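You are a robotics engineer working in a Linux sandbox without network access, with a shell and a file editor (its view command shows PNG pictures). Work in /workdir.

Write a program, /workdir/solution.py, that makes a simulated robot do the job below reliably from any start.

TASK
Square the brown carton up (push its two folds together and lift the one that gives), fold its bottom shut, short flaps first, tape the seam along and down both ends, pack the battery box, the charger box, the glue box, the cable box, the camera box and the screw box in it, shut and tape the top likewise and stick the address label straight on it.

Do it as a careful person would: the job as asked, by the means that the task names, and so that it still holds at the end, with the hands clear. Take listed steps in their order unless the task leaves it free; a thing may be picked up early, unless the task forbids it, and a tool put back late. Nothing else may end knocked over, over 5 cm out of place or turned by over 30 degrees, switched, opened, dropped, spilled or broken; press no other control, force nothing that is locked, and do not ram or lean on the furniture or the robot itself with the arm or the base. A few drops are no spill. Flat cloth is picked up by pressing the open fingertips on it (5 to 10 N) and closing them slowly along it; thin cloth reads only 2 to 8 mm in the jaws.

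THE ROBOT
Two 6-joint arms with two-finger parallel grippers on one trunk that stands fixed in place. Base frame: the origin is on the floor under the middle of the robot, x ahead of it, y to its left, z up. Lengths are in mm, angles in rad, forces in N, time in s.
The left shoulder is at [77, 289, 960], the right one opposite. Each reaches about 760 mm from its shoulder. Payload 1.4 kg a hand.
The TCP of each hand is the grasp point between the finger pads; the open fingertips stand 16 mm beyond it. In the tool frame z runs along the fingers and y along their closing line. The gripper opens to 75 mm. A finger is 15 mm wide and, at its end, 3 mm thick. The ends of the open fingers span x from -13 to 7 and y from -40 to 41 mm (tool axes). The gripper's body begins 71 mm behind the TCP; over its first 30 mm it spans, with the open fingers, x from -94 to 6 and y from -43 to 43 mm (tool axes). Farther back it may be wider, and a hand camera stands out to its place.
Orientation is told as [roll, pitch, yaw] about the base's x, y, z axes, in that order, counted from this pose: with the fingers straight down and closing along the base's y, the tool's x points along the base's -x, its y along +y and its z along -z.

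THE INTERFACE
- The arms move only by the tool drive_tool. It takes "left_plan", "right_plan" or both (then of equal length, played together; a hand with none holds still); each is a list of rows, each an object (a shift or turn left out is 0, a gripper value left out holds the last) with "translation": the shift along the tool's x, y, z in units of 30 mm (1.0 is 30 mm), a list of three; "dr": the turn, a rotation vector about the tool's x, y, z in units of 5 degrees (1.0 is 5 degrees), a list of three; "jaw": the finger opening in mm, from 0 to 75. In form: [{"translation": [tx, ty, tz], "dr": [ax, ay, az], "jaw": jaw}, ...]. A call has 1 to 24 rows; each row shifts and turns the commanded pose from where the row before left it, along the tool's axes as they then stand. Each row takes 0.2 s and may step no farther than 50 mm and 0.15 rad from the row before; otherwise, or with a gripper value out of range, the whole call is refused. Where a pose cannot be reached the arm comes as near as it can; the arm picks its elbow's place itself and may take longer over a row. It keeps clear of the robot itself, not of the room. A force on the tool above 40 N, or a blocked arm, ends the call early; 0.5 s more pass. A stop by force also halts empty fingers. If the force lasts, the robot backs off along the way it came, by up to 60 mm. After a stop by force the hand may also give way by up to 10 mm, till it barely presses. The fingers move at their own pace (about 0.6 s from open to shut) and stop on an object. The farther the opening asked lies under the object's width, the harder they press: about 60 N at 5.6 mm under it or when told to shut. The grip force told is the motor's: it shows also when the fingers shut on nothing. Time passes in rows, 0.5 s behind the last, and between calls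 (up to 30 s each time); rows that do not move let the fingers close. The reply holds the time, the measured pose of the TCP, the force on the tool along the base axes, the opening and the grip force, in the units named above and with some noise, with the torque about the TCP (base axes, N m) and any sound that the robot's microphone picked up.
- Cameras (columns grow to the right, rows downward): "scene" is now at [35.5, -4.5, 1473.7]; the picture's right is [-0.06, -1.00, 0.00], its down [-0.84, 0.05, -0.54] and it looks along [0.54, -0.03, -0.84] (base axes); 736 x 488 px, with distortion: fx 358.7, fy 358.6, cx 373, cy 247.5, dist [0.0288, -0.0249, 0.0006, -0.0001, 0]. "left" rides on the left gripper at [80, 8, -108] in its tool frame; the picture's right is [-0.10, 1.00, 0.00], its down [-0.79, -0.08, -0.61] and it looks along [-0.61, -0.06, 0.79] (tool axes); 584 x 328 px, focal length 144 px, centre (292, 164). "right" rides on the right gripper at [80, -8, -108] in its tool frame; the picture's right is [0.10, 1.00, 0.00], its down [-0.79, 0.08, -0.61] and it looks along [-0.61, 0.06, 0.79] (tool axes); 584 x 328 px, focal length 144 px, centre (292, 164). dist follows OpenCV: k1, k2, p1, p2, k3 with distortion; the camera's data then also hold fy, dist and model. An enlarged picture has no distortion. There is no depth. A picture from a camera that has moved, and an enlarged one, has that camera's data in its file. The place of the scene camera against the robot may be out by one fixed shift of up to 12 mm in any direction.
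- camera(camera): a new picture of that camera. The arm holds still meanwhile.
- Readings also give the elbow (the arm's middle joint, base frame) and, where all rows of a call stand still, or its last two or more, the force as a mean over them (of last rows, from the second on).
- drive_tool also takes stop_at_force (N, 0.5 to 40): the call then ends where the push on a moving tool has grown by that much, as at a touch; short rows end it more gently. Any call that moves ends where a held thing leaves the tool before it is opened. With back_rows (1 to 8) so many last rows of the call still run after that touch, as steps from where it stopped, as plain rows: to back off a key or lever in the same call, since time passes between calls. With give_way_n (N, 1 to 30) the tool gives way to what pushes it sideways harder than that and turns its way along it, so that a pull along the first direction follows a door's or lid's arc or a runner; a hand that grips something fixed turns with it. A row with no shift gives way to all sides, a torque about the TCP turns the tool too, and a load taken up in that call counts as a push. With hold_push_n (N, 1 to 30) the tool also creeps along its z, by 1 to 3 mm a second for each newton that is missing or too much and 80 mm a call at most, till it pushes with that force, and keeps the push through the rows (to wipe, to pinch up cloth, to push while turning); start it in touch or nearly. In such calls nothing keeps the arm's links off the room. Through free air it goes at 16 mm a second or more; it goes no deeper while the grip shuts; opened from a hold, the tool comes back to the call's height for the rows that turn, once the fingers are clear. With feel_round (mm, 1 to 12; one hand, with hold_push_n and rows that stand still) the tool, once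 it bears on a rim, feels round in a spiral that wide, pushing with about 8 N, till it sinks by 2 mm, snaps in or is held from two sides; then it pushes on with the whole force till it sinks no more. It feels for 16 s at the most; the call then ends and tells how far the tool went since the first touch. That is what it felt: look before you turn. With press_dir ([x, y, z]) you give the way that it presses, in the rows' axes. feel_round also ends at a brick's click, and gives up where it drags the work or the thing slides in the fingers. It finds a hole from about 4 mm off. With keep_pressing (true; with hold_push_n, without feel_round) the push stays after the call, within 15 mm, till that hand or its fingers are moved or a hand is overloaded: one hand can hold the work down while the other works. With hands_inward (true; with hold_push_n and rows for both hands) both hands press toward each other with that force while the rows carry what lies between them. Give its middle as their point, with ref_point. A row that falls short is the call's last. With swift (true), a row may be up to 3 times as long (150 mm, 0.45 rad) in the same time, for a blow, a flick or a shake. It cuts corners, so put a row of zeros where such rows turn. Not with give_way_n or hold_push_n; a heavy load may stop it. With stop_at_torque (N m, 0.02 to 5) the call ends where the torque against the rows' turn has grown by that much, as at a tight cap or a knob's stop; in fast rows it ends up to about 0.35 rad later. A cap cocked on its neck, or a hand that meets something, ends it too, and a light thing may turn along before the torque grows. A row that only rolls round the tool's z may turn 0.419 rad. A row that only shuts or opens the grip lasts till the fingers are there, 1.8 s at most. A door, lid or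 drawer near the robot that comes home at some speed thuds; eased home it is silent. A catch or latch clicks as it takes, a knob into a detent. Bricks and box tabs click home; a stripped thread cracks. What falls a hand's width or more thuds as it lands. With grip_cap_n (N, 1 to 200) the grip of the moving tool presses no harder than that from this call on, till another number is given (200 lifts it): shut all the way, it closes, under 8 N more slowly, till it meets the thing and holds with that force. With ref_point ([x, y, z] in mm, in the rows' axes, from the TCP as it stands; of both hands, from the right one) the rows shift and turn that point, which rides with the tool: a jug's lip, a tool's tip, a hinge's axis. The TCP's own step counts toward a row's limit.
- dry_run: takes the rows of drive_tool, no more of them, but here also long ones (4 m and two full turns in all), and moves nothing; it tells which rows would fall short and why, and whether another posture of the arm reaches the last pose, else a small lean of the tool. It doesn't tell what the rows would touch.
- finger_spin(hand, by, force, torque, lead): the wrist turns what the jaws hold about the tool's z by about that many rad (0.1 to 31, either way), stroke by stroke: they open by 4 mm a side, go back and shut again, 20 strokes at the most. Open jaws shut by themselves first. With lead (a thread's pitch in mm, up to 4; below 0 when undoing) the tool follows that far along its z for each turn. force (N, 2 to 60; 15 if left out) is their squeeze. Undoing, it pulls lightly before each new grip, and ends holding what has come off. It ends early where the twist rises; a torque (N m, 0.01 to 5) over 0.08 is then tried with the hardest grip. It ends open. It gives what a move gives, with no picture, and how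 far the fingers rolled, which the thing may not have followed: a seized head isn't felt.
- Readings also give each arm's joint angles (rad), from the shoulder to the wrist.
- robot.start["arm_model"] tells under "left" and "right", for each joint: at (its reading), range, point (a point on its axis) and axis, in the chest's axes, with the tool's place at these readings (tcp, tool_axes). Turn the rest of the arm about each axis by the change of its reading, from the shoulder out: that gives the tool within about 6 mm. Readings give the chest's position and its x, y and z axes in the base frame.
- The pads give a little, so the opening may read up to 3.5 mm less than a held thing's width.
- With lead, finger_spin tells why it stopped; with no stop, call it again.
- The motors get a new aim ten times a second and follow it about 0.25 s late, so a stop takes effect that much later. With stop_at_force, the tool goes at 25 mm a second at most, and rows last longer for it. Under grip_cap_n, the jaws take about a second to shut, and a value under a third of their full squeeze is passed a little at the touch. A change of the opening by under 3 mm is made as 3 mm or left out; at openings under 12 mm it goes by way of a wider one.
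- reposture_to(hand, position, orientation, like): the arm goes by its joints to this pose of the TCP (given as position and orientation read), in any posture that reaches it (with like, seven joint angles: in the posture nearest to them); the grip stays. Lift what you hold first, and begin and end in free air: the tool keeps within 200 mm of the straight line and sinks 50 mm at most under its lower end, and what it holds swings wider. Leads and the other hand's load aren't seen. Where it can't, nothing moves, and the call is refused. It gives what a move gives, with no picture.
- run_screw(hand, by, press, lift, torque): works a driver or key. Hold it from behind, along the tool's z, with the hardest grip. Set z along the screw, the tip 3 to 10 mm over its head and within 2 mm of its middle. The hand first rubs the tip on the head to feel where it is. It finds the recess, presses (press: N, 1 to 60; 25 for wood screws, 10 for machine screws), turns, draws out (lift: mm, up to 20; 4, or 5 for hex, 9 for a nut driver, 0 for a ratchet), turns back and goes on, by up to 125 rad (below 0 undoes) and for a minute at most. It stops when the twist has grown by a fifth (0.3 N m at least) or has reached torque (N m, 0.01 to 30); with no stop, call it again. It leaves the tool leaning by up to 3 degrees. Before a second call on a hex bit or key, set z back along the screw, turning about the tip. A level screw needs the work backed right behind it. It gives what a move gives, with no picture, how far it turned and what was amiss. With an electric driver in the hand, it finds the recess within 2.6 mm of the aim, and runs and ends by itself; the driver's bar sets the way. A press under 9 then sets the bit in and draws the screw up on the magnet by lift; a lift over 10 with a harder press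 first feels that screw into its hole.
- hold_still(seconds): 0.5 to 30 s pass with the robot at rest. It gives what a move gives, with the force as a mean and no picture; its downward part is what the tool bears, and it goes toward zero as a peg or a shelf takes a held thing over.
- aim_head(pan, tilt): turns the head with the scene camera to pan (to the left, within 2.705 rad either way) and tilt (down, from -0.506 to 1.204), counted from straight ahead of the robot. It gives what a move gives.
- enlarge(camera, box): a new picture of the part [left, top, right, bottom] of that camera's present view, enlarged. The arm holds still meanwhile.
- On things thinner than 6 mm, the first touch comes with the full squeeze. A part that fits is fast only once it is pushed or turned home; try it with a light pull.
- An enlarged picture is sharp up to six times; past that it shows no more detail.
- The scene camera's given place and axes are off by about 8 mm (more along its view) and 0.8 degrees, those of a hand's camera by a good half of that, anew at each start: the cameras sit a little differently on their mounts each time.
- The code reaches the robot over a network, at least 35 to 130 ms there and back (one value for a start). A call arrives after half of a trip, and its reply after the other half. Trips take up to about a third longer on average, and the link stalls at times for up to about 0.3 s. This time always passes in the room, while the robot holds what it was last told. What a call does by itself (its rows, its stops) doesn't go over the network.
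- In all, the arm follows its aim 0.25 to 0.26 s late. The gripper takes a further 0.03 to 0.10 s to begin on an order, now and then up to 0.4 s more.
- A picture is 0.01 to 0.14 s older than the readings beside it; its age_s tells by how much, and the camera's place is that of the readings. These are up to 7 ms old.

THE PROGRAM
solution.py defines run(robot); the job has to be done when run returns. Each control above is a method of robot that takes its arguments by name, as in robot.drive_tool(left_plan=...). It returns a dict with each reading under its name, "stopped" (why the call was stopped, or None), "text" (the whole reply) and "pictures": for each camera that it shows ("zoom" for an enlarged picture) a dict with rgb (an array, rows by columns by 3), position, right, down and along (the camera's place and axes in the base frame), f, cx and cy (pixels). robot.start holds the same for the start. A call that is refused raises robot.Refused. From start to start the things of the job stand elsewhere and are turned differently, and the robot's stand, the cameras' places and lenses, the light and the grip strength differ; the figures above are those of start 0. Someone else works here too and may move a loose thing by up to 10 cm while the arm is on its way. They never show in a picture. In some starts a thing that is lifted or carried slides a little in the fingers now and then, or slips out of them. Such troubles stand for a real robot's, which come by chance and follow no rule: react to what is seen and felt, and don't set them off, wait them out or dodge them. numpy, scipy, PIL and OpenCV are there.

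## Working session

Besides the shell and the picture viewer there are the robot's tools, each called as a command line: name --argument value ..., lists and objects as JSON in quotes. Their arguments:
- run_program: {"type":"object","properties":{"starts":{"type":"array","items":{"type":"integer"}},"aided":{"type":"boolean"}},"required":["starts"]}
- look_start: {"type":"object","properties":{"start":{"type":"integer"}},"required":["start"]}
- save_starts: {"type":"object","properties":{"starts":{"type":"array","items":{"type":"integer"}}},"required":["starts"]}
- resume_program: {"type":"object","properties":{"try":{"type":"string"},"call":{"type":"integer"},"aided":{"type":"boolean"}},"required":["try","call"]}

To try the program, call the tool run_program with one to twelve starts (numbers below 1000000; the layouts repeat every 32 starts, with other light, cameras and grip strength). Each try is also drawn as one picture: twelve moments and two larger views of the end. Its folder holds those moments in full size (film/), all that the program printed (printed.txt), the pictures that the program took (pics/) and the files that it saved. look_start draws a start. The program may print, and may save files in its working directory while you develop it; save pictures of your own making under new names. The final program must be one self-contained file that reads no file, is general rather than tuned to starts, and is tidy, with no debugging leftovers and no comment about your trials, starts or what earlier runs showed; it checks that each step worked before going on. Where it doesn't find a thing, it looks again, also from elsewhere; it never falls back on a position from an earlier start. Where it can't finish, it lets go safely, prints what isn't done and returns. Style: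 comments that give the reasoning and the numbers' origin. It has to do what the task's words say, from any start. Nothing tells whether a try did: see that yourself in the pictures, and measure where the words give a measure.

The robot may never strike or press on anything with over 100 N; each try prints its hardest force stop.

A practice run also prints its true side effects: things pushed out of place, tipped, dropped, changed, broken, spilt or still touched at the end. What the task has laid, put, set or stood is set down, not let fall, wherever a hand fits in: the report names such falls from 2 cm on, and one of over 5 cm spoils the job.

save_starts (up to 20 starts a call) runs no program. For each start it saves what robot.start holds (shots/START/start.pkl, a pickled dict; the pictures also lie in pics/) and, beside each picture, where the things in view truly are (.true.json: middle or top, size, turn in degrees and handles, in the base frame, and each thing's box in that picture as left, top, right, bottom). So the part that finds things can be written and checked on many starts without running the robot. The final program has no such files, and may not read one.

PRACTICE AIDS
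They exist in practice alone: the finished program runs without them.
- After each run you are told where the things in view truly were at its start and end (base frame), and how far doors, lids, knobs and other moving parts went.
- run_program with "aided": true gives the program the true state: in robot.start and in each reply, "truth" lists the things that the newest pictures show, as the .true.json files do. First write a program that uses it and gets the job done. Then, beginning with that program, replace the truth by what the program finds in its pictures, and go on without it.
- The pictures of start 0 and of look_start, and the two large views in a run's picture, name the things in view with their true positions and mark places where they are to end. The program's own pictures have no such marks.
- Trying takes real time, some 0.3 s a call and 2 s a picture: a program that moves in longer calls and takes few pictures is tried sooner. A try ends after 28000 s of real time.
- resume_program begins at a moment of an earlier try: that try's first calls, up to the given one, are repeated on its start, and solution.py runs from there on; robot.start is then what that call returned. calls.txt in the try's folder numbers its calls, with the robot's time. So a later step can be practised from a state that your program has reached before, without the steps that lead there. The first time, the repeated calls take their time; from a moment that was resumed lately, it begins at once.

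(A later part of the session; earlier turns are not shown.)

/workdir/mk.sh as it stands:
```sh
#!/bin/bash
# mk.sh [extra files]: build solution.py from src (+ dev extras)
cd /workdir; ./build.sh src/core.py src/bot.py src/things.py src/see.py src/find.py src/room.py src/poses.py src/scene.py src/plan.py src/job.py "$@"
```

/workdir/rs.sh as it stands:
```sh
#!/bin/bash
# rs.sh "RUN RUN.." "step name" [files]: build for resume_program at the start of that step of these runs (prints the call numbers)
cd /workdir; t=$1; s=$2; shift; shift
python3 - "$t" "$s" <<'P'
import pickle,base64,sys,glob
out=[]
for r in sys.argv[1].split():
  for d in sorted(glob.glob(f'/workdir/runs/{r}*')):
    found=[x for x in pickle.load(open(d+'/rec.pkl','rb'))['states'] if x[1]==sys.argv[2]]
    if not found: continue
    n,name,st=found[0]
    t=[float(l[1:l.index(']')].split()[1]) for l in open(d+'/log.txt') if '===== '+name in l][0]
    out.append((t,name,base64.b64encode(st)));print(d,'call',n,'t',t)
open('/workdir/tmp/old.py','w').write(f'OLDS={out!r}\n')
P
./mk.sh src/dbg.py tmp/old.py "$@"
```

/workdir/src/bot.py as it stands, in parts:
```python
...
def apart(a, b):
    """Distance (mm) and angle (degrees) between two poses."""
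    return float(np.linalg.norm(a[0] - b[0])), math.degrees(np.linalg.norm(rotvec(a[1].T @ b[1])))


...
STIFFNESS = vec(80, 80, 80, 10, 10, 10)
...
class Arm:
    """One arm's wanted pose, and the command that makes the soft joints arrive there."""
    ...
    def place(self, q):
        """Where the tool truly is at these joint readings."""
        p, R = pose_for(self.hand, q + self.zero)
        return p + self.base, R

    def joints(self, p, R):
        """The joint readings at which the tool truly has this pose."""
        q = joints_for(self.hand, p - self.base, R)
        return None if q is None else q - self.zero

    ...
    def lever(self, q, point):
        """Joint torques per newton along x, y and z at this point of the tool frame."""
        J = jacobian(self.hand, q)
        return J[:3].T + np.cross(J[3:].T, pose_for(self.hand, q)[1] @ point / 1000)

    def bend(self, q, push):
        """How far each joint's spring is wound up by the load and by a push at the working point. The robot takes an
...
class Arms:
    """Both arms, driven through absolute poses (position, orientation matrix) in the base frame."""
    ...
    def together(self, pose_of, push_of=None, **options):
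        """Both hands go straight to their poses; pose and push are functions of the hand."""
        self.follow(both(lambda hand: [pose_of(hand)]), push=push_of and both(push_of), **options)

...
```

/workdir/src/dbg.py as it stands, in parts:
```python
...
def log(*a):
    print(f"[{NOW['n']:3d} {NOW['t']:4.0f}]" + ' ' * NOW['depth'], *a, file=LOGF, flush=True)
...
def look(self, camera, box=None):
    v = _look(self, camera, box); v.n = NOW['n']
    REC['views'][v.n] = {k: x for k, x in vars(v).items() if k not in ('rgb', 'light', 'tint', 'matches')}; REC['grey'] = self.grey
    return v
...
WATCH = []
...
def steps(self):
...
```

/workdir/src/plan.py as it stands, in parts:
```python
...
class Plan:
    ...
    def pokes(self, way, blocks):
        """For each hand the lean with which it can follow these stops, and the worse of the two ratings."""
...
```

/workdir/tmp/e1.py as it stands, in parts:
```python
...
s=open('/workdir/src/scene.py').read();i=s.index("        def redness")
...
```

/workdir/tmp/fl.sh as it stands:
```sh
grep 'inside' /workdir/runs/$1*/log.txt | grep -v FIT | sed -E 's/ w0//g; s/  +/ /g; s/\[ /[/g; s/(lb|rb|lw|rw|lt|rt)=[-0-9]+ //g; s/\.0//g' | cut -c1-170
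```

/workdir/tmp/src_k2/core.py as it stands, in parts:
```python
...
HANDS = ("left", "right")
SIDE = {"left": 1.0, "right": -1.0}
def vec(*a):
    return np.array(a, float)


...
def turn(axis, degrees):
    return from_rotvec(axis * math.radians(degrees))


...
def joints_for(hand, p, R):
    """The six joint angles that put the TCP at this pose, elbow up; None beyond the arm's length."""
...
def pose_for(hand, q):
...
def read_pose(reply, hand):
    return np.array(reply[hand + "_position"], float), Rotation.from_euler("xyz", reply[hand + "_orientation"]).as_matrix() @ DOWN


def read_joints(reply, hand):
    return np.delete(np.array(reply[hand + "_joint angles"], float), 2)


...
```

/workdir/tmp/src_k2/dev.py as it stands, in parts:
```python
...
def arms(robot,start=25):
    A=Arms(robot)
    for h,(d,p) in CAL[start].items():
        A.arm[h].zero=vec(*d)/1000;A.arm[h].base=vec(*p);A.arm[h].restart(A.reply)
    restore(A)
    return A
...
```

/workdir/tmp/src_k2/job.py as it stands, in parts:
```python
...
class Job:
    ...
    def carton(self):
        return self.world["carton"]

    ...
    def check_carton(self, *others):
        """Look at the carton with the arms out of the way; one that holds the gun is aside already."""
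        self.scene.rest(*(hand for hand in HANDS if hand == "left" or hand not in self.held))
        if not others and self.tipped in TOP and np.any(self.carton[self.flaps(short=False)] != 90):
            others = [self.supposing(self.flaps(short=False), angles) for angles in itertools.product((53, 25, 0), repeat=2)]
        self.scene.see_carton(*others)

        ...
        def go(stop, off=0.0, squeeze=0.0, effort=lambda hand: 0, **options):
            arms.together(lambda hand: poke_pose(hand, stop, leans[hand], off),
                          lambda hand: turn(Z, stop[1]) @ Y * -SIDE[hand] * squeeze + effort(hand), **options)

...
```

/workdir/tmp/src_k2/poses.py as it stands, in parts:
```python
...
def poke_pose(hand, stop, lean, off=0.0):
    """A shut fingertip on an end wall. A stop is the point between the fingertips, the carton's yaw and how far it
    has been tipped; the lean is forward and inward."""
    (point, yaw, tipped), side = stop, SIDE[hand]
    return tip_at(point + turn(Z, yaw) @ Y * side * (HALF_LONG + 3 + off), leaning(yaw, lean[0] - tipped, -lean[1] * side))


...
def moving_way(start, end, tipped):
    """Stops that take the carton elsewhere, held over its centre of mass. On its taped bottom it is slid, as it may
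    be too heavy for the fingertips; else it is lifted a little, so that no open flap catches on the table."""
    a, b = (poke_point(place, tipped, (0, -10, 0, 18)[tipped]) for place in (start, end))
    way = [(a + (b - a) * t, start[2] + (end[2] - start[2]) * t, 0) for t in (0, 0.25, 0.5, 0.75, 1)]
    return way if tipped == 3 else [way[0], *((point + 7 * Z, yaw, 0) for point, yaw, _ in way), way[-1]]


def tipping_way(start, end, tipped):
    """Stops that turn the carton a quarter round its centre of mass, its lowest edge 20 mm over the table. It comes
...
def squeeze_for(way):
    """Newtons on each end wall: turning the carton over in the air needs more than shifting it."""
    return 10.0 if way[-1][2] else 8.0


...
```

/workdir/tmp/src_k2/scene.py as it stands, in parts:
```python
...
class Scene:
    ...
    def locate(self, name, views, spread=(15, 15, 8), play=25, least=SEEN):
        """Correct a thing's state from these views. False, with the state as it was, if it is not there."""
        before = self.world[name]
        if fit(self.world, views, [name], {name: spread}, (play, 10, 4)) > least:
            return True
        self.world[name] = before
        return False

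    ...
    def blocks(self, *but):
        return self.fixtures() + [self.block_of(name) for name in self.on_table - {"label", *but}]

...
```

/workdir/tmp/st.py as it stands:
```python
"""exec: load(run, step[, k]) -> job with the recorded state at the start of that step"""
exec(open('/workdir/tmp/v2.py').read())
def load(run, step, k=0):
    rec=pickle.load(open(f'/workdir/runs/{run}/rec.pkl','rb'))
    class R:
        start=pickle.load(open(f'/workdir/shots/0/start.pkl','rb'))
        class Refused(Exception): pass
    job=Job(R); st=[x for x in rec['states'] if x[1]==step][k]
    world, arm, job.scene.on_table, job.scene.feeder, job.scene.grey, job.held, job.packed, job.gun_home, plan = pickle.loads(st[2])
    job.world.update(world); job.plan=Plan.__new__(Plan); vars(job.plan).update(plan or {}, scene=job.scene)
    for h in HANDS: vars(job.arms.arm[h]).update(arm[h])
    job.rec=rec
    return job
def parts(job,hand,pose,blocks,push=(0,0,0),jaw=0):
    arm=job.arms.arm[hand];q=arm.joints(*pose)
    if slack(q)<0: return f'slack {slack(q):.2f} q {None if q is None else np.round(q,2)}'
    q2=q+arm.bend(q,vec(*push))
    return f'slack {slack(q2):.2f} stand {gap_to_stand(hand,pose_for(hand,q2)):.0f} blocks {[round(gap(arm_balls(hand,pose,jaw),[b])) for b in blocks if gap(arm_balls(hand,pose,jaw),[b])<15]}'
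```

```bash
cd /workdir && cat > tmp/c1.py <<'E'
exec(open('/workdir/tmp/st.py').read())
np.set_printoptions(precision=2,suppress=True,linewidth=200)
for run,step,start in (('099_start31','turn its bottom up',(485.4,-150.1,-2.4)),('099_start14','turn its bottom up',(474.5,-208.5,-4.7)),('099_start28','turn its bottom up',None),('098_start16','turn its bottom up',None),('098_start18','turn its bottom up',None),('098_start24','turn its bottom up',None)):
    job=load(run,step); job.plan.missed=[]
    st=job.carton.copy()
    if start: st[:3]=start
    way=tipping_way(st,job.plan.tipping,0)
    leans,mark=job.plan.pokes(way,job.scene.blocks('carton'))
    print(run,st[:3],job.plan.tipping,leans,round(mark,2))
    for h in ('left',):
        arm=job.arms.arm[h]
        for stop in (way[1],way[2],way[4],way[-1]):
            pose=poke_pose(h,stop,leans[h]); q=arm.joints(*pose); push=turn(Z,stop[1])@Y*-SIDE[h]*10
            b=arm.bend(q,push)
            print('  ',h,np.round(arm.place(q)[0]),'q',q,'bend',b,'lead',round(apart(pose_for(h,q),pose_for(h,q+b))[0]), 'zero',arm.zero if stop is way[1] else '')
E
OMP_NUM_THREADS=1 python3 -W ignore tmp/c1.py; grep -n 'LOW\|HIGH' src/core.py
```

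```text
099_start31 [ 485.4 -150.1   -2.4] [370. -35.   0.] {'left': (70, 42), 'right': (70, 42)} 1.11
   left [479. -16. 850.] q [ 0.61  0.6   2.27 -1.16  1.41  0.19] bend [ 0.05 -0.01 -0.02 -0.04 -0.13  0.03] lead 54 zero [-0.01 -0.    0.01  0.12 -0.04 -0.  ]
   left [449.   3. 885.] q [ 0.58  0.32  2.27 -0.7   1.34  0.31] bend [ 0.05 -0.   -0.02 -0.06 -0.12  0.03] lead 51 zero 
   left [399.  41. 928.] q [0.47 0.16 2.06 0.1  1.12 0.45] bend [ 0.04 -0.   -0.02 -0.08 -0.11  0.03] lead 43 zero 
   left [371.  99. 887.] q [0.26 0.59 1.68 0.87 0.82 0.33] bend [ 0.04 -0.   -0.01 -0.05 -0.12  0.03] lead 33 zero 
099_start14 [ 474.5 -208.5   -4.7] [340. -95.   0.] {'left': (70, 42), 'right': (70, 42)} 2.14
   left [473. -74. 850.] q [ 0.69  0.68  2.09 -1.02  1.45  0.21] bend [ 0.06 -0.01 -0.02 -0.05 -0.13  0.03] lead 59 zero [-0.01  0.01 -0.    0.07 -0.03 -0.01]
   left [437. -55. 885.] q [ 0.68  0.42  2.13 -0.61  1.4   0.35] bend [ 0.05 -0.   -0.02 -0.07 -0.12  0.03] lead 55 zero 
   left [377. -18. 928.] q [0.61 0.22 1.99 0.1  1.2  0.57] bend [ 0.04 -0.   -0.02 -0.1  -0.1   0.03] lead 46 zero 
   left [341.  39. 887.] q [0.41 0.54 1.75 0.73 0.81 0.56] bend [ 0.04 -0.   -0.02 -0.08 -0.1   0.03] lead 32 zero 
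099_start28 [478.37 -91.86  -3.9 ] [385. -50.   0.] {'left': (70, 42), 'right': (70, 42)} 1.22
   left [475.  42. 850.] q [ 0.41  0.59  2.32 -1.02  1.16  0.13] bend [ 0.05 -0.01 -0.01 -0.04 -0.13  0.03] lead 50 zero [-0.01  0.   -0.   -0.04 -0.   -0.01]
   left [450.  49. 885.] q [ 0.4   0.34  2.27 -0.51  1.13  0.22] bend [ 0.05 -0.   -0.01 -0.05 -0.13  0.03] lead 47 zero 
   left [409.  63. 928.] q [0.36 0.25 1.95 0.33 1.   0.35] bend [ 0.04 -0.   -0.01 -0.06 -0.12  0.03] lead 40 zero 
   left [386.  84. 887.] q [0.26 0.74 1.45 1.11 0.78 0.35] bend [ 0.04 -0.   -0.01 -0.05 -0.12  0.03] lead 33 zero 
098_start16 [514.33 -60.4    3.55] [415.  -5.   0.] {'left': (70, 42), 'right': (76, 42)} 1.74
   left [494.  72. 850.] q [ 0.36  0.58  2.36 -1.09  1.22  0.21] bend [ 0.05 -0.01 -0.02 -0.04 -0.13  0.03] lead 49 zero [ 0.   -0.   -0.    0.01  0.02 -0.06]
   left [470.  82. 885.] q [ 0.32  0.33  2.3  -0.57  1.14  0.3 ] bend [ 0.05 -0.   -0.01 -0.05 -0.12  0.03] lead 46 zero 
   left [432. 101. 928.] q [0.24 0.26 1.94 0.31 0.96 0.36] bend [ 0.05 -0.   -0.01 -0.05 -0.12  0.03] lead 39 zero 
   left [416. 129. 887.] q [0.13 0.84 1.27 1.25 0.78 0.24] bend [ 0.04 -0.   -0.   -0.02 -0.12  0.03] lead 34 zero 
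098_start18 [ 475.15 -272.36  -11.98] [355. -50.   0.] {'left': (70, 42), 'right': (70, 42)} 1.97
   left [ 491. -139.  850.] q [ 0.73  0.84  1.76 -0.79  1.32  0.21] bend [ 0.06 -0.01 -0.02 -0.05 -0.13  0.03] lead 64 zero [-0.    0.01 -0.    0.01  0.01 -0.03]
   left [ 456. -102.  885.] q [ 0.7   0.59  1.87 -0.45  1.27  0.33] bend [ 0.06 -0.   -0.02 -0.07 -0.12  0.03] lead 58 zero 
   left [396. -27. 928.] q [0.58 0.34 1.84 0.22 1.09 0.52] bend [ 0.05 -0.   -0.02 -0.09 -0.1   0.03] lead 45 zero 
   left [356.  84. 887.] q [0.28 0.59 1.68 0.94 0.76 0.4 ] bend [ 0.04 -0.   -0.01 -0.05 -0.11  0.03] lead 30 zero 
098_start24 [ 469.48 -212.85   -2.58] [385. -50.   0.] {'left': (70, 42), 'right': (70, 42)} 1.59
   left [463. -79. 850.] q [ 0.71  0.72  2.06 -0.92  1.46  0.24] bend [ 0.05 -0.01 -0.02 -0.07 -0.13  0.03] lead 60 zero [ 0.    0.    0.01 -0.03  0.01 -0.03]
   left [441. -52. 885.] q [ 0.65  0.48  2.08 -0.51  1.37  0.38] bend [ 0.05 -0.01 -0.02 -0.09 -0.12  0.03] lead 56 zero 
   left [405.   2. 928.] q [0.5  0.32 1.88 0.25 1.1  0.52] bend [ 0.04 -0.   -0.02 -0.09 -0.11  0.03] lead 45 zero 
   left [386.  84. 887.] q [0.25 0.75 1.44 1.1  0.77 0.37] bend [ 0.04 -0.   -0.01 -0.05 -0.12  0.03] lead 33 zero 
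82:LOW = np.array([-2.583, -1.536, 0.035, -1.536, 0.035, -2.059])
83:HIGH = np.array([3.019, 2.059, 3.054, 1.536, 3.107, 2.059])
122:    return float(min((q - LOW).min(), (HIGH - q).min(), stretch / 100))
```

```bash
cd /workdir && cat > tmp/x_b.py <<'E'
class Spy2(Spy):
    def __getattr__(s, name):
        f = Spy.__getattr__(s, name)
        def g(**k):
            r = f(**k)
            if name == 'drive_tool':
                s.last = r
                if r['stopped']: log('TEXT', r['text'][:1500])
            return r
        return g
Spy = Spy if False else Spy
_run2 = _run
def run(robot):
    global SPY
    SPY = Spy2(robot); _run2(SPY)
def watch_joints(arms):
    r = SPY.last; s = ''
    for h in HANDS:
        c = joints_for(h, *LAST[h]) if h in LAST else None
        if c is not None: s += f"\n      {h} c-m {np.array2string(c - read_joints(r, h), precision=3)} d{apart(LAST[h], read_pose(r, h))[0]:.0f}/{apart(LAST[h], read_pose(r, h))[1]:.0f} F{r[h + '_contact_force']} M{r[h + '_moment']} q{r[h + '_joint angles']}"
    return s
LAST = {}
_send2 = Arms.send
def send2(self, commands, jaw, options):
    LAST.clear(); LAST.update(commands[-1]); _send2(self, commands, jaw, options)
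Arms.send = send2
WATCH.append(watch_joints)
STOP_AFTER = 'turn its bottom up'
_bo = Job.back_off
def bo(self):
    self.scene.look('scene'); self.scene.look('left'); raise KeyboardInterrupt
Job.back_off = bo
_att = Job.attempt
def att(self, name, step):
    if name != 'turn its bottom up': return True
    try: return _att(self, name, step)
    except KeyboardInterrupt: return False
Job.attempt = att
E
./rs.sh "099_start31" "turn its bottom up" tmp/x_b.py
```

```text
/workdir/runs/099_start31 call 201 t 364.0
```

resume_program --try "runs/099_start31" --call 201 --aided true

```text
start 31: the program ran to its end; ended at 390 s after 21 calls; force stops 0; side effects: none; picture: runs/100_start31/film.png
truly, at the start (base frame, mm): battery box middle [328.0, 129.0, 749.0], turned -31.0 degrees; brown carton inside top [372.0, -164.0, 828.0], turned -84.0 degrees; charger box middle [671.0, 226.0, 757.0], turned -136.0 degrees; glue box middle [369.0, 299.0, 753.0], turned -85.0 degrees; cable box middle [423.0, 5.0, 752.0], turned 3.0 degrees; camera box middle [554.0, 219.0, 751.0], turned 177.0 degrees; screw box middle [463.0, 127.0, 750.0], turned -125.0 degrees; address label middle [615.0, 100.0, 815.0], turned -90.0 degrees; brown carton left bottom flap middle [323.0, -133.0, 749.0], turned to 0.0 degrees (shut 90.0, open 0.0); brown carton front bottom flap middle [323.0, -169.0, 742.0], turned to 0.0 degrees (shut 90.0, open 0.0); brown carton left wall middle [413.0, -124.0, 749.0], turned to 2.0 degrees (shut 90.0, open 0.0); brown carton left top flap middle [502.0, -116.0, 749.0], turned to 0.0 degrees (shut 90.0, open 0.0); brown carton back bottom flap middle [340.0, -338.0, 752.0], turned to 0.0 degrees (shut 90.0, open 0.0);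 brown carton back wall middle [433.0, -328.0, 752.0], turned to 178.0 degrees (shut 90.0, open 0.0); brown carton back top flap middle [526.0, -319.0, 752.0], turned to 0.0 degrees (shut 90.0, open 0.0); label feeder middle [641.0, 100.0, 777.0], turned -90.0 degrees
truly, at the end (base frame, mm): brown carton middle [496.0, -149.0, 742.0], turned -93.0 degrees; battery box middle [279.0, 366.0, 749.0], turned -90.0 degrees; charger box middle [288.0, 261.0, 757.0], turned 2.0 degrees; glue box middle [369.0, 299.0, 753.0], turned -85.0 degrees; camera box middle [424.0, 307.0, 751.0], turned 90.0 degrees; address label middle [616.0, 101.0, 815.0], turned -91.0 degrees; brown carton left wall middle [503.0, -29.0, 829.0], turned to 88.9 degrees (shut 90.0, open 0.0); brown carton right wall middle [489.0, -272.0, 829.0], turned to 88.9 degrees (shut 90.0, open 0.0); brown carton left bottom flap middle [413.0, -24.0, 829.0], turned to 0.1 degrees (shut 90.0, open 0.0); brown carton right bottom flap middle [399.0, -267.0, 828.0], turned to -0.0 degrees (shut 90.0, open 0.0); brown carton right top flap middle [579.0, -277.0, 828.0], turned to -0.0 degrees (shut 90.0, open 0.0); brown carton left top flap middle [593.0, -34.0, 829.0], turned to 0.0 degrees (shut 90.0, open 0.0); brown carton back wall middle [496.0, -152.0, 915.0], turned to 91.1 degrees (shut 90.0, open 0.0); brown carton back bottom flap middle [402.0, -146.0, 915.0], turned to 0.1 degrees (shut 90.0, open 0.0); brown carton back top flap middle [590.0, -158.0, 915.0], turned to 0.0 degrees (shut 90.0, open 0.0); brown carton front bottom flap middle [402.0, -143.0, 742.0], turned to 0.1 degrees (shut 90.0, open 0.0)
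truly, parts that move: brown carton left bottom flap turns from 90 (shut) to 0 (open) degrees: 0 at the start, 0 to 0.1 on the way, 0.1 at the end; brown carton front bottom flap turns from 90 (shut) to 0 (open) degrees: 0 at the start, -0.1 to 0.1 on the way, 0.1 at the end; brown carton left wall turns from 90 (shut) to 0 (open) degrees: 2 at the start, 2 to 135 on the way, 88.9 at the end; brown carton left top flap turns from 90 (shut) to 0 (open) degrees: 0 at the start, 0 to 0 on the way, 0 at the end; brown carton back bottom flap turns from 90 (shut) to 0 (open) degrees: 0 at the start, 0 to 0.1 on the way, 0.1 at the end; brown carton back wall turns from 90 (shut) to 0 (open) degrees: 178 at the start, 45 to 178 on the way, 91.1 at the end; brown carton back top flap turns from 90 (shut) to 0 (open) degrees: 0 at the start, 0 to 0 on the way, 0 at the end; brown carton right bottom flap turns from 90 (shut) to 0 (open) degrees: -0 at the start, -0 to -0 on the way, -0 at the end
turn its bottom up: a move was cut short (stopped in row 2 (left hand): the arm was blocked (hand on something outside); the commanded pose is now the measured one)
Not done: turn its bottom up; fold the bottom flaps; tape the bottom; stand it upright; pack the battery box; pack the charger box; pack the glue box; pack the cable box; pack the camera box; pack the screw box; fold the top flaps; tape the top; stick the label on
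```

```bash
cd /workdir && tail -22 runs/100_start31/log.txt | sed -E 's/  +/ /g; s/\[ /[/g; s/(lb|rb|lw|rw|lt|rt)=[-0-9]+ //g' | cut -c1-900; ls runs/100_start31/pics | tail -4
```

```text
left_grip_force: 40.6
left_joint angles: [0.607, 0.611, 0.0, 2.274, -1.147, 1.422, 0.183]
left_elbow: [201.0, 202.1, 1175.8]
right_position: [490.8, -283.3, 837.6]
right_orientation: [0.644, -1.178, -0.003]
right_contact_force: [0.4, -0.6, -0.3]
right_moment: [0.01, -0.03, -0.02]
right_width: 0.0
right_grip_force: 39.9
right_joint angles: [-0.25, 0.529, 0.0, 2.372, -0.836, 0.702, -0.147]
right_elbow: [208.1, -338.0, 1188.0]
left joints allow a turn about the tool's z of: [2.269, -1.745]
right joints allow a turn about the tool's z of: [2.269, -1.92]
chest position: [0.1, -0.0, 960.0]
chest axes: [[1.0, 0.0, 0.0], [0.0, 1.0, 0.0], [0.0, 0.0, 1.0]]
head pan, tilt: [-0.148, 0.998]
stops so far: 1
stopped in row 2 (left hand): the arm was blocked (hand on something outside); the commanded pose is now the measured one
[19 390] m2 l:[491 -22 837] lag[0 0 0] P[0 0 0] w0 r:[482 -276 848] lag[0 0 0] P[0 0 0] w0 
 left c-m [0.057 -0.037 -0.021 -0.07 -0.138 0.044] d68/13 F[-0.5, 0.2, 0.1] M[0.04, 0.03, 0.1] q[0.607, 0.611, 0.0, 2.274, -1.147, 1.422, 0.183]
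 right c-m [0.059 -0.011 0.011 0.037 -0.167 0.046] d55/13 F[0.4, -0.6, -0.3] M[0.01, -0.03, -0.02] q[-0.25, 0.529, 0.0, 2.372, -0.836, 0.702, -0.147]
[19 390] EXC carry Failed('a move was cut short (stopped in row 2 (left hand): the arm was blocked (hand on something outside); the commanded pose is now the measured one)')
260_scene.json
260_scene.png
261_left.json
261_left.png
```

```bash
cd /workdir && python3 -c "
from PIL import Image
a=Image.open('runs/100_start31/pics/260_scene.png');b=Image.open('runs/100_start31/pics/261_left.png')
a=a.crop((150,100,550,400)).resize((1000,750),Image.LANCZOS)
c=Image.new('RGB',(1000+584,750));c.paste(a,(0,0));c.paste(b,(1000,0));c.save('tmp/t.png')"; grep -n -A22 'TEXT' runs/100_start31/log.txt | head -12 | cut -c1-600; grep -B1 'c-m' runs/100_start31/log.txt | tail -14 | cut -c1-200
```

```text
29:[ 17  388]  TEXT t: 388.1
30-left_position: [466.9, -23.0, 872.5]
31-left_orientation: [-0.894, -1.305, 0.152]
32-left_contact_force: [-0.5, 0.2, 0.1]
33-left_moment: [0.04, 0.03, 0.1]
34-left_width: 0.0
35-left_grip_force: 40.6
36-left_joint angles: [0.607, 0.611, 0.0, 2.274, -1.147, 1.422, 0.183]
37-left_elbow: [201.0, 202.1, 1175.8]
38-right_position: [490.8, -283.3, 837.6]
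39-right_orientation: [0.644, -1.178, -0.003]
40-right_contact_force: [0.4, -0.6, -0.3]
[ 13  383]  m1 l:[493 -11 830] lag[-1  2 -1] P[0 0 0] w0  
      left c-m [ 0.001  0.015 -0.012  0.004  0.008  0.007] d6/1 F[-1.0, 0.9, 1.4] M[0.03, -0.04, -0.03] q[0.572, 0.653, 0.0, 2.304, -1.25, 1.375, 0.178]
[ 14  384]  m1 l:[490 -10 826] lag[2 0 3] P[0 0 0] w0  
      left c-m [-0.005  0.009  0.005 -0.004 -0.004  0.007] d6/1 F[-0.9, -1.3, 3.0] M[0.07, 0.07, 0.07] q[0.569, 0.661, 0.0, 2.313, -1.262, 1.363, 0.178]
[ 15  385]  m3 l:[492 -24 829] lag[-1  0  0] P[0 0 0] w0 r:[ 480 -274  828] lag[0 0 1] P[0 0 0] w0  
      left c-m [ 0.003  0.01  -0.009  0.011  0.01   0.007] d5/1 F[-1.5, 2.4, 1.8] M[-0.02, -0.09, -0.09] q[0.602, 0.674, 0.0, 2.272, -1.244, 1.401, 0.187]
      right c-m [ 0.002  0.01   0.009 -0.017  0.002  0.01 ] d5/0 F[0.0, -0.9, 0.1] M[0.01, 0.0, 0.05] q[-0.253, 0.609, 0.0, 2.363, -0.89, 0.674, -0.147]
[ 16  386]  m4 l:[490 -29 829] lag[1 2 0] P[  0 -10   0] w0 r:[ 478 -271  828] lag[ 2 -1  1] P[ 0 10  0] w0  
      left c-m [ 0.055  0.003 -0.029 -0.027 -0.111  0.036] d50/10 F[-1.6, 11.4, 1.9] M[0.02, 0.0, 0.05] q[0.609, 0.677, 0.0, 2.267, -1.244, 1.395, 0.19]
      right c-m [ 0.06   0.011  0.016  0.012 -0.125  0.038] d49/11 F[-0.3, -11.3, 1.0] M[-0.05, 0.04, -0.04] q[-0.25, 0.611, 0.0, 2.367, -0.899, 0.665, -0.14]
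--
[ 19  390]  m2 l:[491 -22 837] lag[0 0 0] P[0 0 0] w0 r:[ 482 -276  848] lag[0 0 0] P[0 0 0] w0  
      left c-m [ 0.057 -0.037 -0.021 -0.07  -0.138  0.044] d68/13 F[-0.5, 0.2, 0.1] M[0.04, 0.03, 0.1] q[0.607, 0.611, 0.0, 2.274, -1.147, 1.422, 0.183]
      right c-m [ 0.059 -0.011  0.011  0.037 -0.167  0.046] d55/13 F[0.4, -0.6, -0.3] M[0.01, -0.03, -0.02] q[-0.25, 0.529, 0.0, 2.372, -0.836, 0.702, -0.147]
```

View /workdir/tmp/t.png

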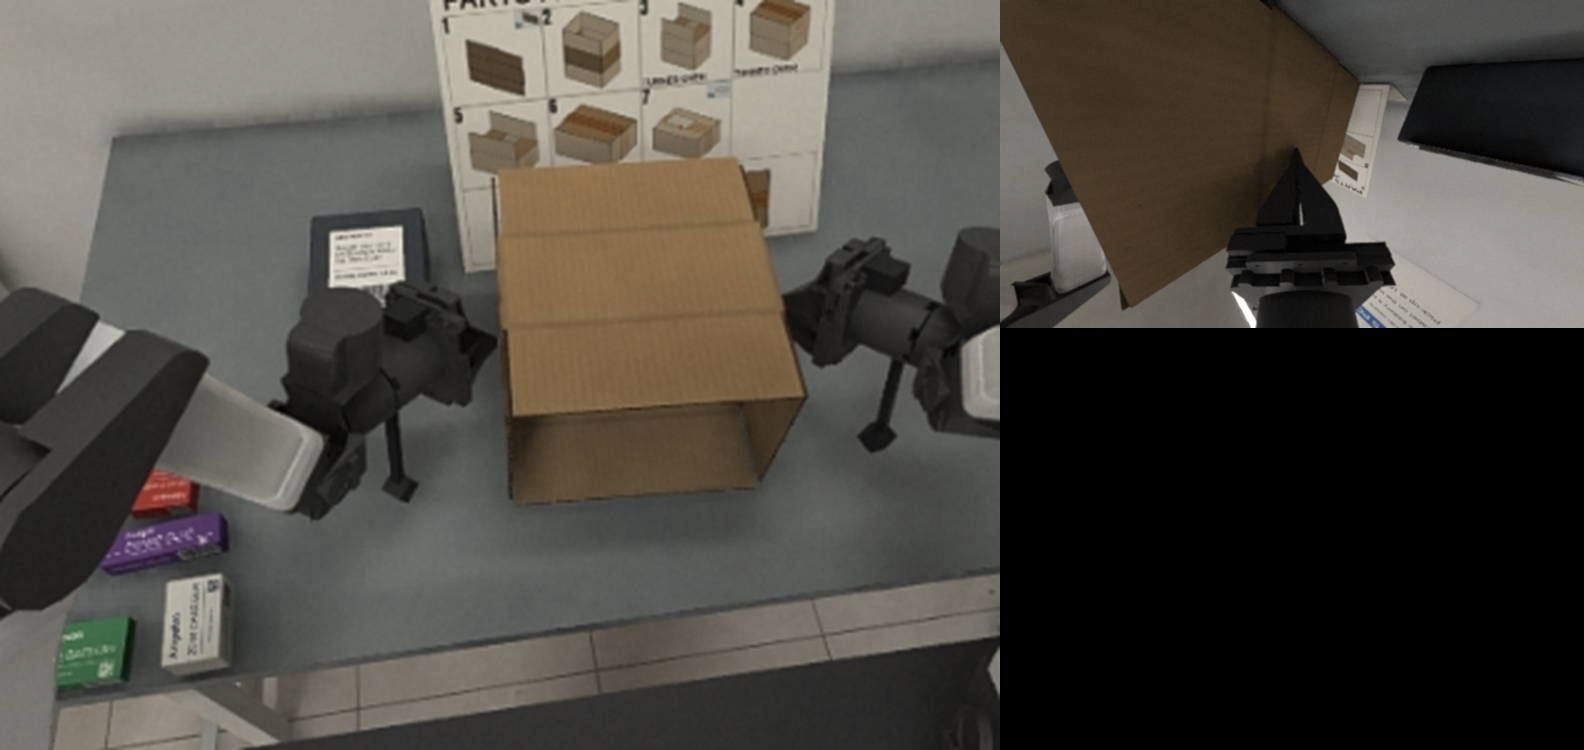

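```bash
cd /workdir && cat > tmp/c2.py <<'E'
exec(open('/workdir/tmp/st.py').read())
np.set_printoptions(precision=3,suppress=True,linewidth=200)
job=load('099_start31','turn its bottom up')
for h,m,d in (('left',[0.607,0.611,2.274,-1.147,1.422,0.183],[0.057,-0.037,-0.021,-0.07,-0.138,0.044]),('left',[0.609,0.677,2.267,-1.244,1.395,0.19],[0.055,0.003,-0.029,-0.027,-0.111,0.036]),('right',[-0.25,0.529,2.372,-0.836,0.702,-0.147],[0.059,-0.011,0.011,0.037,-0.167,0.046])):
    arm=job.arms.arm[h];m=vec(*m);c=m+d
    print(h,'read',apart(pose_for(h,c),pose_for(h,m)),'true',apart(pose_for(h,c),arm.place(m)),arm.zero,arm.base, pose_for(h,c)[0]-arm.place(m)[0])
import glob
for r in sorted(glob.glob('/workdir/runs/0[89]*_start*')):
    try:
        w=pickle.load(open(r+'/rec.pkl','rb'))['world']
    except Exception: continue
    L=open(r+'/log.txt').read().split('\n')
    bl=[(i,l) for i,l in enumerate(L) if 'EXC' in l and 'blocked' in l and 'blocked' not in L[i-1]]
    if bl: print(r[-13:],np.round(w['left'][:6],1),np.round(w['right'][:6],1),[(l.split('EXC ')[1].split()[0],'L' if 'left' in l else 'R',L[i-2].split('LEAD')[1][:7] if 'LEAD' in L[i-2] else '') for i,l in bl][:4])
E
OMP_NUM_THREADS=1 python3 -W ignore tmp/c2.py
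```

```text
left read (68.95311085309659, 13.226578090794787) true (103.94639983985316, 17.020401228253274) [-0.013 -0.002  0.008  0.121 -0.041 -0.003] [23.932  2.927 -5.72 ] [-40.393 -57.262  76.775]
left read (50.43358236429489, 9.976729821109219) true (81.19172496769549, 12.623595343880071) [-0.013 -0.002  0.008  0.121 -0.041 -0.003] [23.932  2.927 -5.72 ] [-39.614 -50.953  49.26 ]
right read (55.30625370232548, 13.220919031125057) true (52.04968444279338, 13.117566973832362) [-0.01   0.     0.009 -0.07  -0.034  0.017] [-22.73   -2.952   1.379] [-5.035 51.714 -3.085]
ns/080_start6 [-0.2  0.6 -0.2  4.9 -0.9 -2.6] [-0.   0.3  0.3  2.8  2.4 -1.2] [('carry', 'L', '')]
s/085_start11 [ 0.2  0.5 -0.   4.7  2.  -3.5] [ 0.3  0.3  0.9  3.1 -0.7 -0.8] [('lay_tape', 'R', '')]
s/094_start21 [-0.2  0.6  0.4  2.1 -0.1 -3.4] [-0.1  0.4  0.2 -1.4 -0.8  1.9] [('carry', 'L', '')]
ns/099_start0 [-0.1  0.3  0.3  2.1 -1.4 -0.5] [-0.1 -0.   0.7 -2.6  0.8 -1.7] [('crease_long_flaps', 'R', '88/0.21')]
s/099_start14 [-0.3  0.7 -0.2  4.1 -1.8 -0.5] [-0.1 -0.1  1.1  3.1  0.8 -1. ] [('carry', 'L', ''), ('carry', 'L', ''), ('carry', 'L', ''), ('carry', 'L', '')]
s/099_start31 [-0.8 -0.1  0.5  7.  -2.4 -0.2] [-0.6  0.   0.5 -4.  -2.   1. ] [('carry', 'L', ''), ('carry', 'L', ''), ('carry', 'L', ''), ('carry', 'L', '')]
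```

```bash
cd /workdir && sed -n 486,500p runs/099_start14/log.txt | sed -E 's/  +/ /g; s/\[ /[/g; s/(lb|rb|lw|rw|lt|rt)=[-0-9]+ //g' | cut -c1-170; cat > tmp/c3.py <<'E'
exec(open('/workdir/tmp/st.py').read())
np.set_printoptions(precision=2,suppress=True,linewidth=200)
import glob
for run in ['099_start14','094_start21','099_start31','099_start28','098_start16','098_start18','098_start24','098_start29','094_start2','094_start22','094_start23']:
  for step,tipped in (('stand it upright',1),('turn its bottom up',0)):
    try: job=load(run,step)
    except Exception: continue
    job.plan.missed=[]
    st=job.carton.copy()
    way=moving_way(st,job.plan.tipping,1) if tipped else tipping_way(st,job.plan.tipping,0)
    leans,mark=job.plan.pokes(way,job.scene.blocks('carton'))
    s=f'{run} {tipped} '
    for h in HANDS:
        arm=job.arms.arm[h]; s+=f' | {h} {leans[h]} z{np.degrees(arm.zero[3]):.0f},{np.degrees(arm.zero[4]):.0f} '
        for stop in (way[1],way[3]):
            pose=poke_pose(h,stop,leans[h]); q=arm.joints(*pose); push=turn(Z,stop[1])@Y*-SIDE[h]*squeeze_for(way)
            c=pose_for(h,q+arm.bend(q,push))
            s+=f' {apart(c,pose_for(h,q))[0]:.0f}/{apart(c,pose)[0]:.0f}'
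    print(s)
E
OMP_NUM_THREADS=1 python3 -W ignore tmp/c3.py; grep -B3 'EXC carry' runs/094_start21/log.txt | cut -c1-170
```

```text
[392 730] ===== stand it upright
[393 730] FIT carton 0.90 [393] [400.9 -109.9 42.8 91.3 90. 90. 90. 90. 0. -2.8 1.4 0.8 1. ] | true inside [413.0, -106.0, 921.0] -47.0 
[393 730] > carry
[394 735] m20 l:[290 9 884] lag[0 0 2] P[0 0 0] w0 
[395 740] m20 r:[516 -229 885] lag[-4 0 1] P[0 0 0] w0 
[397 740] FIT carton 0.84 [396, 397] [401.8 -107.2 42.1 90.1 90. 90. 90. 90. 0. -2.8 1.4 0.8 1. ] | true inside [413.0, -106.0, 921.0] -47.0 fb=90 
[398 741] m1 l:[309 -7 884] lag[-1 3 2] P[0 0 0] w0 r:[498 -213 888] lag[-3 2 -2] P[0 0 0] w0 
[399 742] m1 l:[310 -3 884] lag[-2 0 2] P[0 0 0] w0 r:[494 -210 882] lag[2 -1 4] P[0 0 0] w0 
[400 743] m1 l:[308 -3 885] lag[0 0 1] P[0 0 0] w0 r:[495 -213 889] lag[0 2 -3] P[0 0 0] w0 
[401 744] m3 l:[316 -13 888] lag[2 -2 -2] P[0 0 0] w0 r:[485 -200 887] lag[0 0 -1] P[0 0 0] w0 
[402 745] m4 l:[319 -16 891] lag[0 0 -5] P[5 -6 0] w0 r:[481 -195 888] lag[4 -4 -2] P[-5 6 0] w0 
[403 746] m1 l:[319 -15 895] lag[0 -1 -2] P[5 -6 1] w0 r:[480 -194 896] lag[4 -5 -3] P[-5 6 1] w0 
[406 750] m4 l:[318 4 890] lag[0 0 0] P[0 0 0] w0 r:[454 -210 892] lag[0 0 0] P[0 0 0] w0 
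[406 750] EXC carry Failed('a move was cut short (stopped in row 4 (left hand): the arm was blocked; the commanded pose is now the measured one)')
[406 750] > back_off
099_start14 1  | left (40, 42) z4,-2  45/66 49/70 | right (40, 36) z3,1  43/40 40/38
099_start14 0  | left (70, 42) z4,-2  59/77 51/68 | right (70, 42) z3,1  47/45 42/41
094_start21 1  | left (40, 42) z2,-0  48/65 48/66 | right (55, 36) z-1,-1  40/38 40/36
094_start21 0  | left (70, 42) z2,-0  58/77 49/67 | right (70, 42) z-1,-1  48/45 41/40
099_start31 0  | left (70, 42) z7,-2  53/84 47/73 | right (70, 42) z-4,-2  47/45 40/38
099_start28 1  | left (40, 42) z-2,-0  50/42 53/45 | right (65, 30) z-3,-1  41/51 43/50
099_start28 0  | left (70, 42) z-2,-0  50/51 44/44 | right (70, 42) z-3,-1  42/46 38/43
098_start16 1  | left (40, 42) z0,1  52/53 47/50 | right (75, 36) z-3,1  33/27 42/33
098_start16 0  | left (70, 42) z0,1  49/55 43/48 | right (76, 42) z-3,1  50/42 44/38
098_start18 1  | left (40, 42) z0,1  51/55 50/55 | right (55, 36) z-2,-2  40/44 40/40
098_start18 0  | left (70, 42) z0,1  64/76 51/62 | right (70, 42) z-2,-2  48/48 41/42
098_start24 1  | left (40, 42) z-2,0  50/46 53/49 | right (55, 30) z-1,1  43/45 43/45
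098_start24 0  | left (70, 42) z-2,0  60/58 51/50 | right (70, 42) z-1,1  48/49 42/44
098_start29 1  | left (40, 42) z0,0  49/54 51/55 | right (55, 30) z-1,3  42/44 42/44
098_start29 0  | left (70, 42) z0,0  64/63 53/53 | right (70, 42) z-1,3  47/48 41/46
094_start2 1  | left (40, 42) z3,-2  45/57 50/60 | right (65, 36) z-2,0  36/39 42/43
094_start2 0  | left (70, 42) z3,-2  57/68 50/59 | right (76, 42) z-2,0  51/53 45/49
094_start22 1  | left (40, 42) z-3,-0  52/41 53/39 | right (55, 30) z-2,2  42/51 42/50
094_start22 0  | left (64, 42) z-3,-0  57/45 47/36 | right (76, 42) z-2,2  49/55 44/52
094_start23 1  | left (40, 42) z-1,3  52/54 50/54 | right (75, 36) z-1,-4  36/41 43/40
094_start23 0  | left (70, 42) z-1,3  59/67 51/59 | right (70, 42) z-1,-4  52/50 46/45
[342  628]  m4 l:[326 -18 889] lag[-1  1 -3] P[ 6 -6  0] w0 r:[ 497 -194  889] lag[-1 -1 -3] P[-6  6  0] w0 
[343  628]  m1 l:[325 -17 890] lag[0 0 3] P[ 6 -6  1] w0 r:[ 495 -193  896] lag[ 0 -3 -3] P[-6  6  1] w0 
[346  632]  m4 l:[322  14 884] lag[1 1 0] P[0 0 0] w0 r:[ 472 -199  895] lag[0 0 0] P[0 0 0] w0 
[346  632]  EXC carry Failed('a move was cut short (stopped in row 4 (left hand): the arm was blocked (hand on something outside); the commanded pose is now the measured 
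```

```bash
cd /workdir && cat > tmp/x_b.py <<'E'
def bend(self, q, push):
    return self.lever(q, self.point) @ push / STIFFNESS
Arm.bend = bend
def report(arms, h, c, r):
    a = arms.arm[h]; m = read_joints(r, h); cq = joints_for(h, *c)
    f = lambda v: '%3.0f/%4.1f' % v
    return f"{h[0]} read {f(apart(c, read_pose(r, h)))} j{np.abs(cq - m).max():.3f} true {f(apart(c, a.place(m)))} j{np.abs(cq - m - a.zero).max():.3f}"
LAST = {}
class Spy2(Spy):
    def __getattr__(s, name):
        f = Spy.__getattr__(s, name)
        def g(**k):
            r = f(**k)
            if name == 'drive_tool': s.last = r
            return r
        return g
_send2 = Arms.send
def send2(self, commands, jaw, options):
    LAST.clear(); LAST.update(commands[-1]); _send2(self, commands, jaw, options)
Arms.send = send2
def probe(job):
    arms = job.arms; job.check_carton()
    for forward, inward, fz, fx in ((70, 42, 0, 0), (70, 42, -0.5, 0), (40, 42, 0, 0), (10, 42, 0, 0), (10, 42, -0.5, 0), (40, 26, 0, 0)):
        stop = tipping_way(job.carton, job.plan.tipping, 0)[0]; lean = forward, inward
        try:
            for h in HANDS: job.scene.go(h, poke_pose(h, stop, lean, 40), jaw=0)
        except Failed as e: print(e); continue
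        job.scene.locate("carton", [job.scene.look(hand) for hand in HANDS], (8, 8, 3, 3), play=15)
        stop = tipping_way(job.carton, job.plan.tipping, 0)[0]
        arms.together(lambda h: poke_pose(h, stop, lean, 2), step=8); prev = ''
        for F in np.arange(8, 26, 1.0):
            try:
                arms.together(lambda h: poke_pose(h, stop, lean), lambda h: F * (turn(Z, stop[1]) @ Y * -SIDE[h] + fz * Z), rows=3)
                prev = ' | '.join(report(arms, h, LAST[h], SPY.last) for h in HANDS)
            except Failed as e:
                print(lean, fz, F, str(e)[22:90]); print('  ok ', prev); print('  bad', ' | '.join(report(arms, h, LAST[h], SPY.last) for h in HANDS)); break
        arms.together(lambda h: poke_pose(h, stop, lean), lambda h: 0 * Z, rows=3)
        arms.together(lambda h: poke_pose(h, stop, lean, 40), step=10)
def run(robot):
    global SPY
    SPY = Spy2(robot); job = Job(SPY); job.steps(); probe(job)
E
./rs.sh "099_start31" "turn its bottom up" tmp/x_b.py
```

```text
/workdir/runs/099_start31 call 201 t 364.0
```

resume_program --try "runs/099_start31" --call 201 --aided false

```text
start 31: the program ran to its end; ended at 539 s after 140 calls; force stops 0; side effects: none; picture: runs/101_start31/film.png
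truly, at the start (base frame, mm): battery box middle [328.0, 129.0, 749.0], turned -31.0 degrees; brown carton inside top [372.0, -164.0, 828.0], turned -84.0 degrees; charger box middle [671.0, 226.0, 757.0], turned -136.0 degrees; glue box middle [369.0, 299.0, 753.0], turned -85.0 degrees; cable box middle [423.0, 5.0, 752.0], turned 3.0 degrees; camera box middle [554.0, 219.0, 751.0], turned 177.0 degrees; screw box middle [463.0, 127.0, 750.0], turned -125.0 degrees; address label middle [615.0, 100.0, 815.0], turned -90.0 degrees; brown carton left bottom flap middle [323.0, -133.0, 749.0], turned to 0.0 degrees (shut 90.0, open 0.0); brown carton front bottom flap middle [323.0, -169.0, 742.0], turned to 0.0 degrees (shut 90.0, open 0.0); brown carton left wall middle [413.0, -124.0, 749.0], turned to 2.0 degrees (shut 90.0, open 0.0); brown carton left top flap middle [502.0, -116.0, 749.0], turned to 0.0 degrees (shut 90.0, open 0.0); brown carton back bottom flap middle [340.0, -338.0, 752.0], turned to 0.0 degrees (shut 90.0, open 0.0); brown carton back wall middle [433.0, -328.0, 752.0], turned to 178.0 degrees (shut 90.0, open 0.0); brown carton back top flap middle [526.0, -319.0, 752.0], turned to 0.0 degrees (shut 90.0, open 0.0); label feeder middle [641.0, 100.0, 777.0], turned -90.0 degrees
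truly, at the end (base frame, mm): brown carton middle [508.0, -142.0, 742.0], turned -95.0 degrees; battery box middle [279.0, 366.0, 749.0], turned -90.0 degrees; charger box middle [288.0, 261.0, 757.0], turned 2.0 degrees; glue box middle [369.0, 299.0, 753.0], turned -85.0 degrees; cable box middle [384.0, 397.0, 752.0], turned 0.0 degrees; camera box middle [424.0, 307.0, 751.0], turned 90.0 degrees; screw box middle [470.0, 378.0, 750.0], turned 90.0 degrees; address label middle [616.0, 101.0, 815.0], turned -91.0 degrees; brown carton right wall middle [496.0, -264.0, 829.0], turned to 88.9 degrees (shut 90.0, open 0.0); brown carton left wall middle [519.0, -22.0, 829.0], turned to 88.9 degrees (shut 90.0, open 0.0); brown carton left bottom flap middle [430.0, -14.0, 829.0], turned to 1.2 degrees (shut 90.0, open 0.0); brown carton right bottom flap middle [406.0, -256.0, 828.0], turned to -0.0 degrees (shut 90.0, open 0.0); brown carton right top flap middle [585.0, -273.0, 828.0], turned to -0.0 degrees (shut 90.0, open 0.0); brown carton left top flap middle [609.0, -30.0, 829.0], turned to 0.0 degrees (shut 90.0, open 0.0); label feeder middle [642.0, 100.0, 777.0], turned -91.0 degrees; brown carton back wall middle [507.0, -145.0, 915.0], turned to 91.1 degrees (shut 90.0, open 0.0)
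truly, parts that move: brown carton left bottom flap turns from 90 (shut) to 0 (open) degrees: 0 at the start, 0 to 2.6 on the way, 1.2 at the end; brown carton front bottom flap turns from 90 (shut) to 0 (open) degrees: 0 at the start, -0.1 to 0.1 on the way, 0.1 at the end; brown carton left wall turns from 90 (shut) to 0 (open) degrees: 2 at the start, 2 to 103.4 on the way, 88.9 at the end; brown carton left top flap turns from 90 (shut) to 0 (open) degrees: 0 at the start, 0 to 0 on the way, 0 at the end; brown carton back bottom flap turns from 90 (shut) to 0 (open) degrees: 0 at the start, 0 to 0 on the way, 0 at the end; brown carton back wall turns from 90 (shut) to 0 (open) degrees: 178 at the start, 76.6 to 178 on the way, 91.1 at the end; brown carton back top flap turns from 90 (shut) to 0 (open) degrees: 0 at the start, 0 to 0 on the way, 0 at the end; brown carton right bottom flap turns from 90 (shut) to 0 (open) degrees: -0 at the start, -0 to -0 on the way, -0 at the end
(70, 42) 0 20.0 stopped in row 3 (left hand): the arm was blocked; the commanded pos
  ok  l read  94/19.8 j0.232 true 124/21.2 j0.191 | r read  90/21.7 j0.265 true  84/21.7 j0.231
  bad l read 108/23.4 j0.286 true 138/24.9 j0.245 | r read 104/26.0 j0.324 true  98/26.0 j0.290
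(40, 42) 0 19.0 stopped in row 3 (left hand): the arm was blocked; the commanded pos
  ok  l read  93/17.6 j0.199 true 119/19.8 j0.226 | r read  83/17.9 j0.243 true  80/17.8 j0.209
  bad l read 106/21.1 j0.245 true 131/23.2 j0.264 | r read  95/21.5 j0.294 true  93/21.4 j0.260
(40, 26) 0 13.0 stopped in row 3 (left hand): the arm was blocked (hand on something
  ok  l read  72/14.2 j0.172 true  99/17.1 j0.210 | r read  63/13.3 j0.189 true  62/12.4 j0.155
  bad l read  89/18.3 j0.226 true 116/21.1 j0.250 | r read  77/17.0 j0.248 true  76/15.9 j0.213
```

```bash
cd /workdir && grep ' m3 l:.* r:' runs/101_start31/log.txt | sed -E 's/  +/ /g; s/\[ /[/g; s/ w0//g' | cut -c1-150 | awk 'NR%3==0 || /block/' | head -50
```

```text
[15 387] m3 l:[490 -29 830] lag[2 3 -2] P[0 -10 0] r:[479 -271 828] lag[0 0 0] P[0 10 0] 
[18 391] m3 l:[490 -31 832] lag[2 5 -3] P[-1 -13 0] r:[479 -270 828] lag[1 -1 1] P[1 13 0] 
[21 395] m3 l:[489 -32 831] lag[3 6 -2] P[-1 -16 0] LEAD79/0.19 r:[479 -270 828] lag[0 -2 1] P[1 16 0] LEAD77/0.22 
[24 399] m3 l:[489 -33 832] lag[2 7 -3] P[-1 -19 0] LEAD94/0.23 r:[479 -269 828] lag[0 -3 0] P[1 19 0] LEAD90/0.27 
[35 410] m3 l:[485 -28 808] lag[10 -2 21] P[0 -8 -4] r:[472 -272 817] lag[9 -5 11] P[0 8 -4] 
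[38 414] m3 l:[484 -29 806] lag[12 -1 23] P[-1 -11 -6] r:[471 -270 816] lag[10 -6 13] P[1 11 -6] 
[41 418] m3 l:[481 -29 801] lag[15 -1 28] P[-1 -14 -7] r:[471 -269 816] lag[10 -7 13] P[1 14 -7] 
[44 421] m3 l:[471 -26 783] lag[24 -4 46] P[-1 -17 -8] LEAD78/0.19 r:[468 -261 814] lag[13 -15 14] P[1 17 -8] LEAD82/0.17 
[47 425] m3 l:[451 -29 767] lag[45 -1 62] P[-1 -20 -10] r:[467 -260 814] lag[14 -17 14] P[1 20 -10] LEAD97/0.19 
[50 429] m3 l:[436 -33 759] lag[60 2 70] P[-1 -23 -12] LEAD79/0.18 r:[466 -259 812] lag[15 -18 16] P[1 23 -12] LEAD111/0.22 
[60 442] m3 l:[507 -34 830] lag[0 2 -2] P[-1 -8 0] r:[487 -276 828] lag[-1 -1 0] P[1 8 0] 
[63 446] m3 l:[506 -36 831] lag[1 4 -2] P[-1 -11 0] r:[488 -276 829] lag[-2 -1 -1] P[1 11 0] 
[66 450] m3 l:[506 -37 831] lag[1 5 -2] P[-1 -14 0] r:[487 -275 829] lag[-1 -2 0] P[1 14 0] 
[69 453] m3 l:[506 -38 832] lag[1 7 -3] P[-1 -17 0] LEAD88/0.19 r:[487 -274 829] lag[-1 -3 0] P[1 17 0] LEAD78/0.23 
[74 459] m3 l:[506 -29 825] lag[1 -3 3] P[0 0 0] r:[487 -282 827] lag[-1 5 2] P[0 0 0] 
[83 470] m3 l:[507 -29 830] lag[1 4 -1] P[-1 -10 0] r:[482 -269 828] lag[0 0 0] P[1 10 0] 
[86 474] m3 l:[507 -30 830] lag[1 5 -1] P[-1 -13 0] r:[482 -268 829] lag[0 -1 0] P[1 13 0] 
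[89 478] m3 l:[507 -31 830] lag[1 7 -1] P[-2 -16 0] r:[483 -267 829] lag[0 -2 0] P[2 16 0] LEAD71/0.21 
[92 481] m3 l:[507 -33 830] lag[1 8 -2] P[-2 -19 0] LEAD91/0.20 r:[483 -266 829] lag[0 -3 0] P[2 19 0] LEAD83/0.25 
[95 485] m3 l:[507 -34 831] lag[1 9 -2] P[-2 -22 0] LEAD105/0.23 r:[484 -266 829] lag[-1 -4 0] P[2 22 0] LEAD95/0.29 
[98 489] m3 l:[506 -35 831] lag[1 11 -2] P[-3 -25 0] LEAD119/0.27 r:[485 -264 829] lag[-2 -5 -1] P[3 25 0] LEAD107/0.33 
[107 498] m3 l:[503 -14 821] lag[4 3 8] P[-1 -9 -4] r:[485 -256 824] lag[0 0 5] P[1 9 -4] 
[110 502] m3 l:[503 -15 820] lag[5 4 9] P[-1 -12 -6] r:[485 -256 823] lag[0 0 5] P[1 12 -6] 
[113 506] m3 l:[503 -15 817] lag[5 4 11] P[-1 -15 -8] r:[485 -254 824] lag[0 -2 5] P[1 15 -8] 
[116 510] m3 l:[503 -16 817] lag[5 5 12] P[-2 -18 -9] r:[484 -253 823] lag[1 -4 5] P[2 18 -9] 
[119 514] m3 l:[501 -14 811] lag[7 3 17] P[-2 -21 -10] LEAD81/0.16 r:[485 -249 822] lag[0 -8 6] P[2 21 -10] 
[122 517] m3 l:[496 -15 801] lag[11 4 27] P[-2 -24 -12] LEAD90/0.19 r:[483 -244 821] lag[2 -12 8] P[2 24 -12] LEAD74/0.19 
[131 528] m3 l:[507 -23 830] lag[3 4 -1] P[-1 -8 0] r:[485 -265 828] lag[0 1 1] P[1 8 0] 
[134 532] m3 l:[506 -25 831] lag[3 5 -2] P[-1 -11 0] r:[486 -264 828] lag[0 0 0] P[1 11 0] 
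[139 538] m3 l:[509 -16 827] lag[1 -4 2] P[0 0 0] r:[486 -267 828] lag[0 2 1] P[0 0 0] 
```

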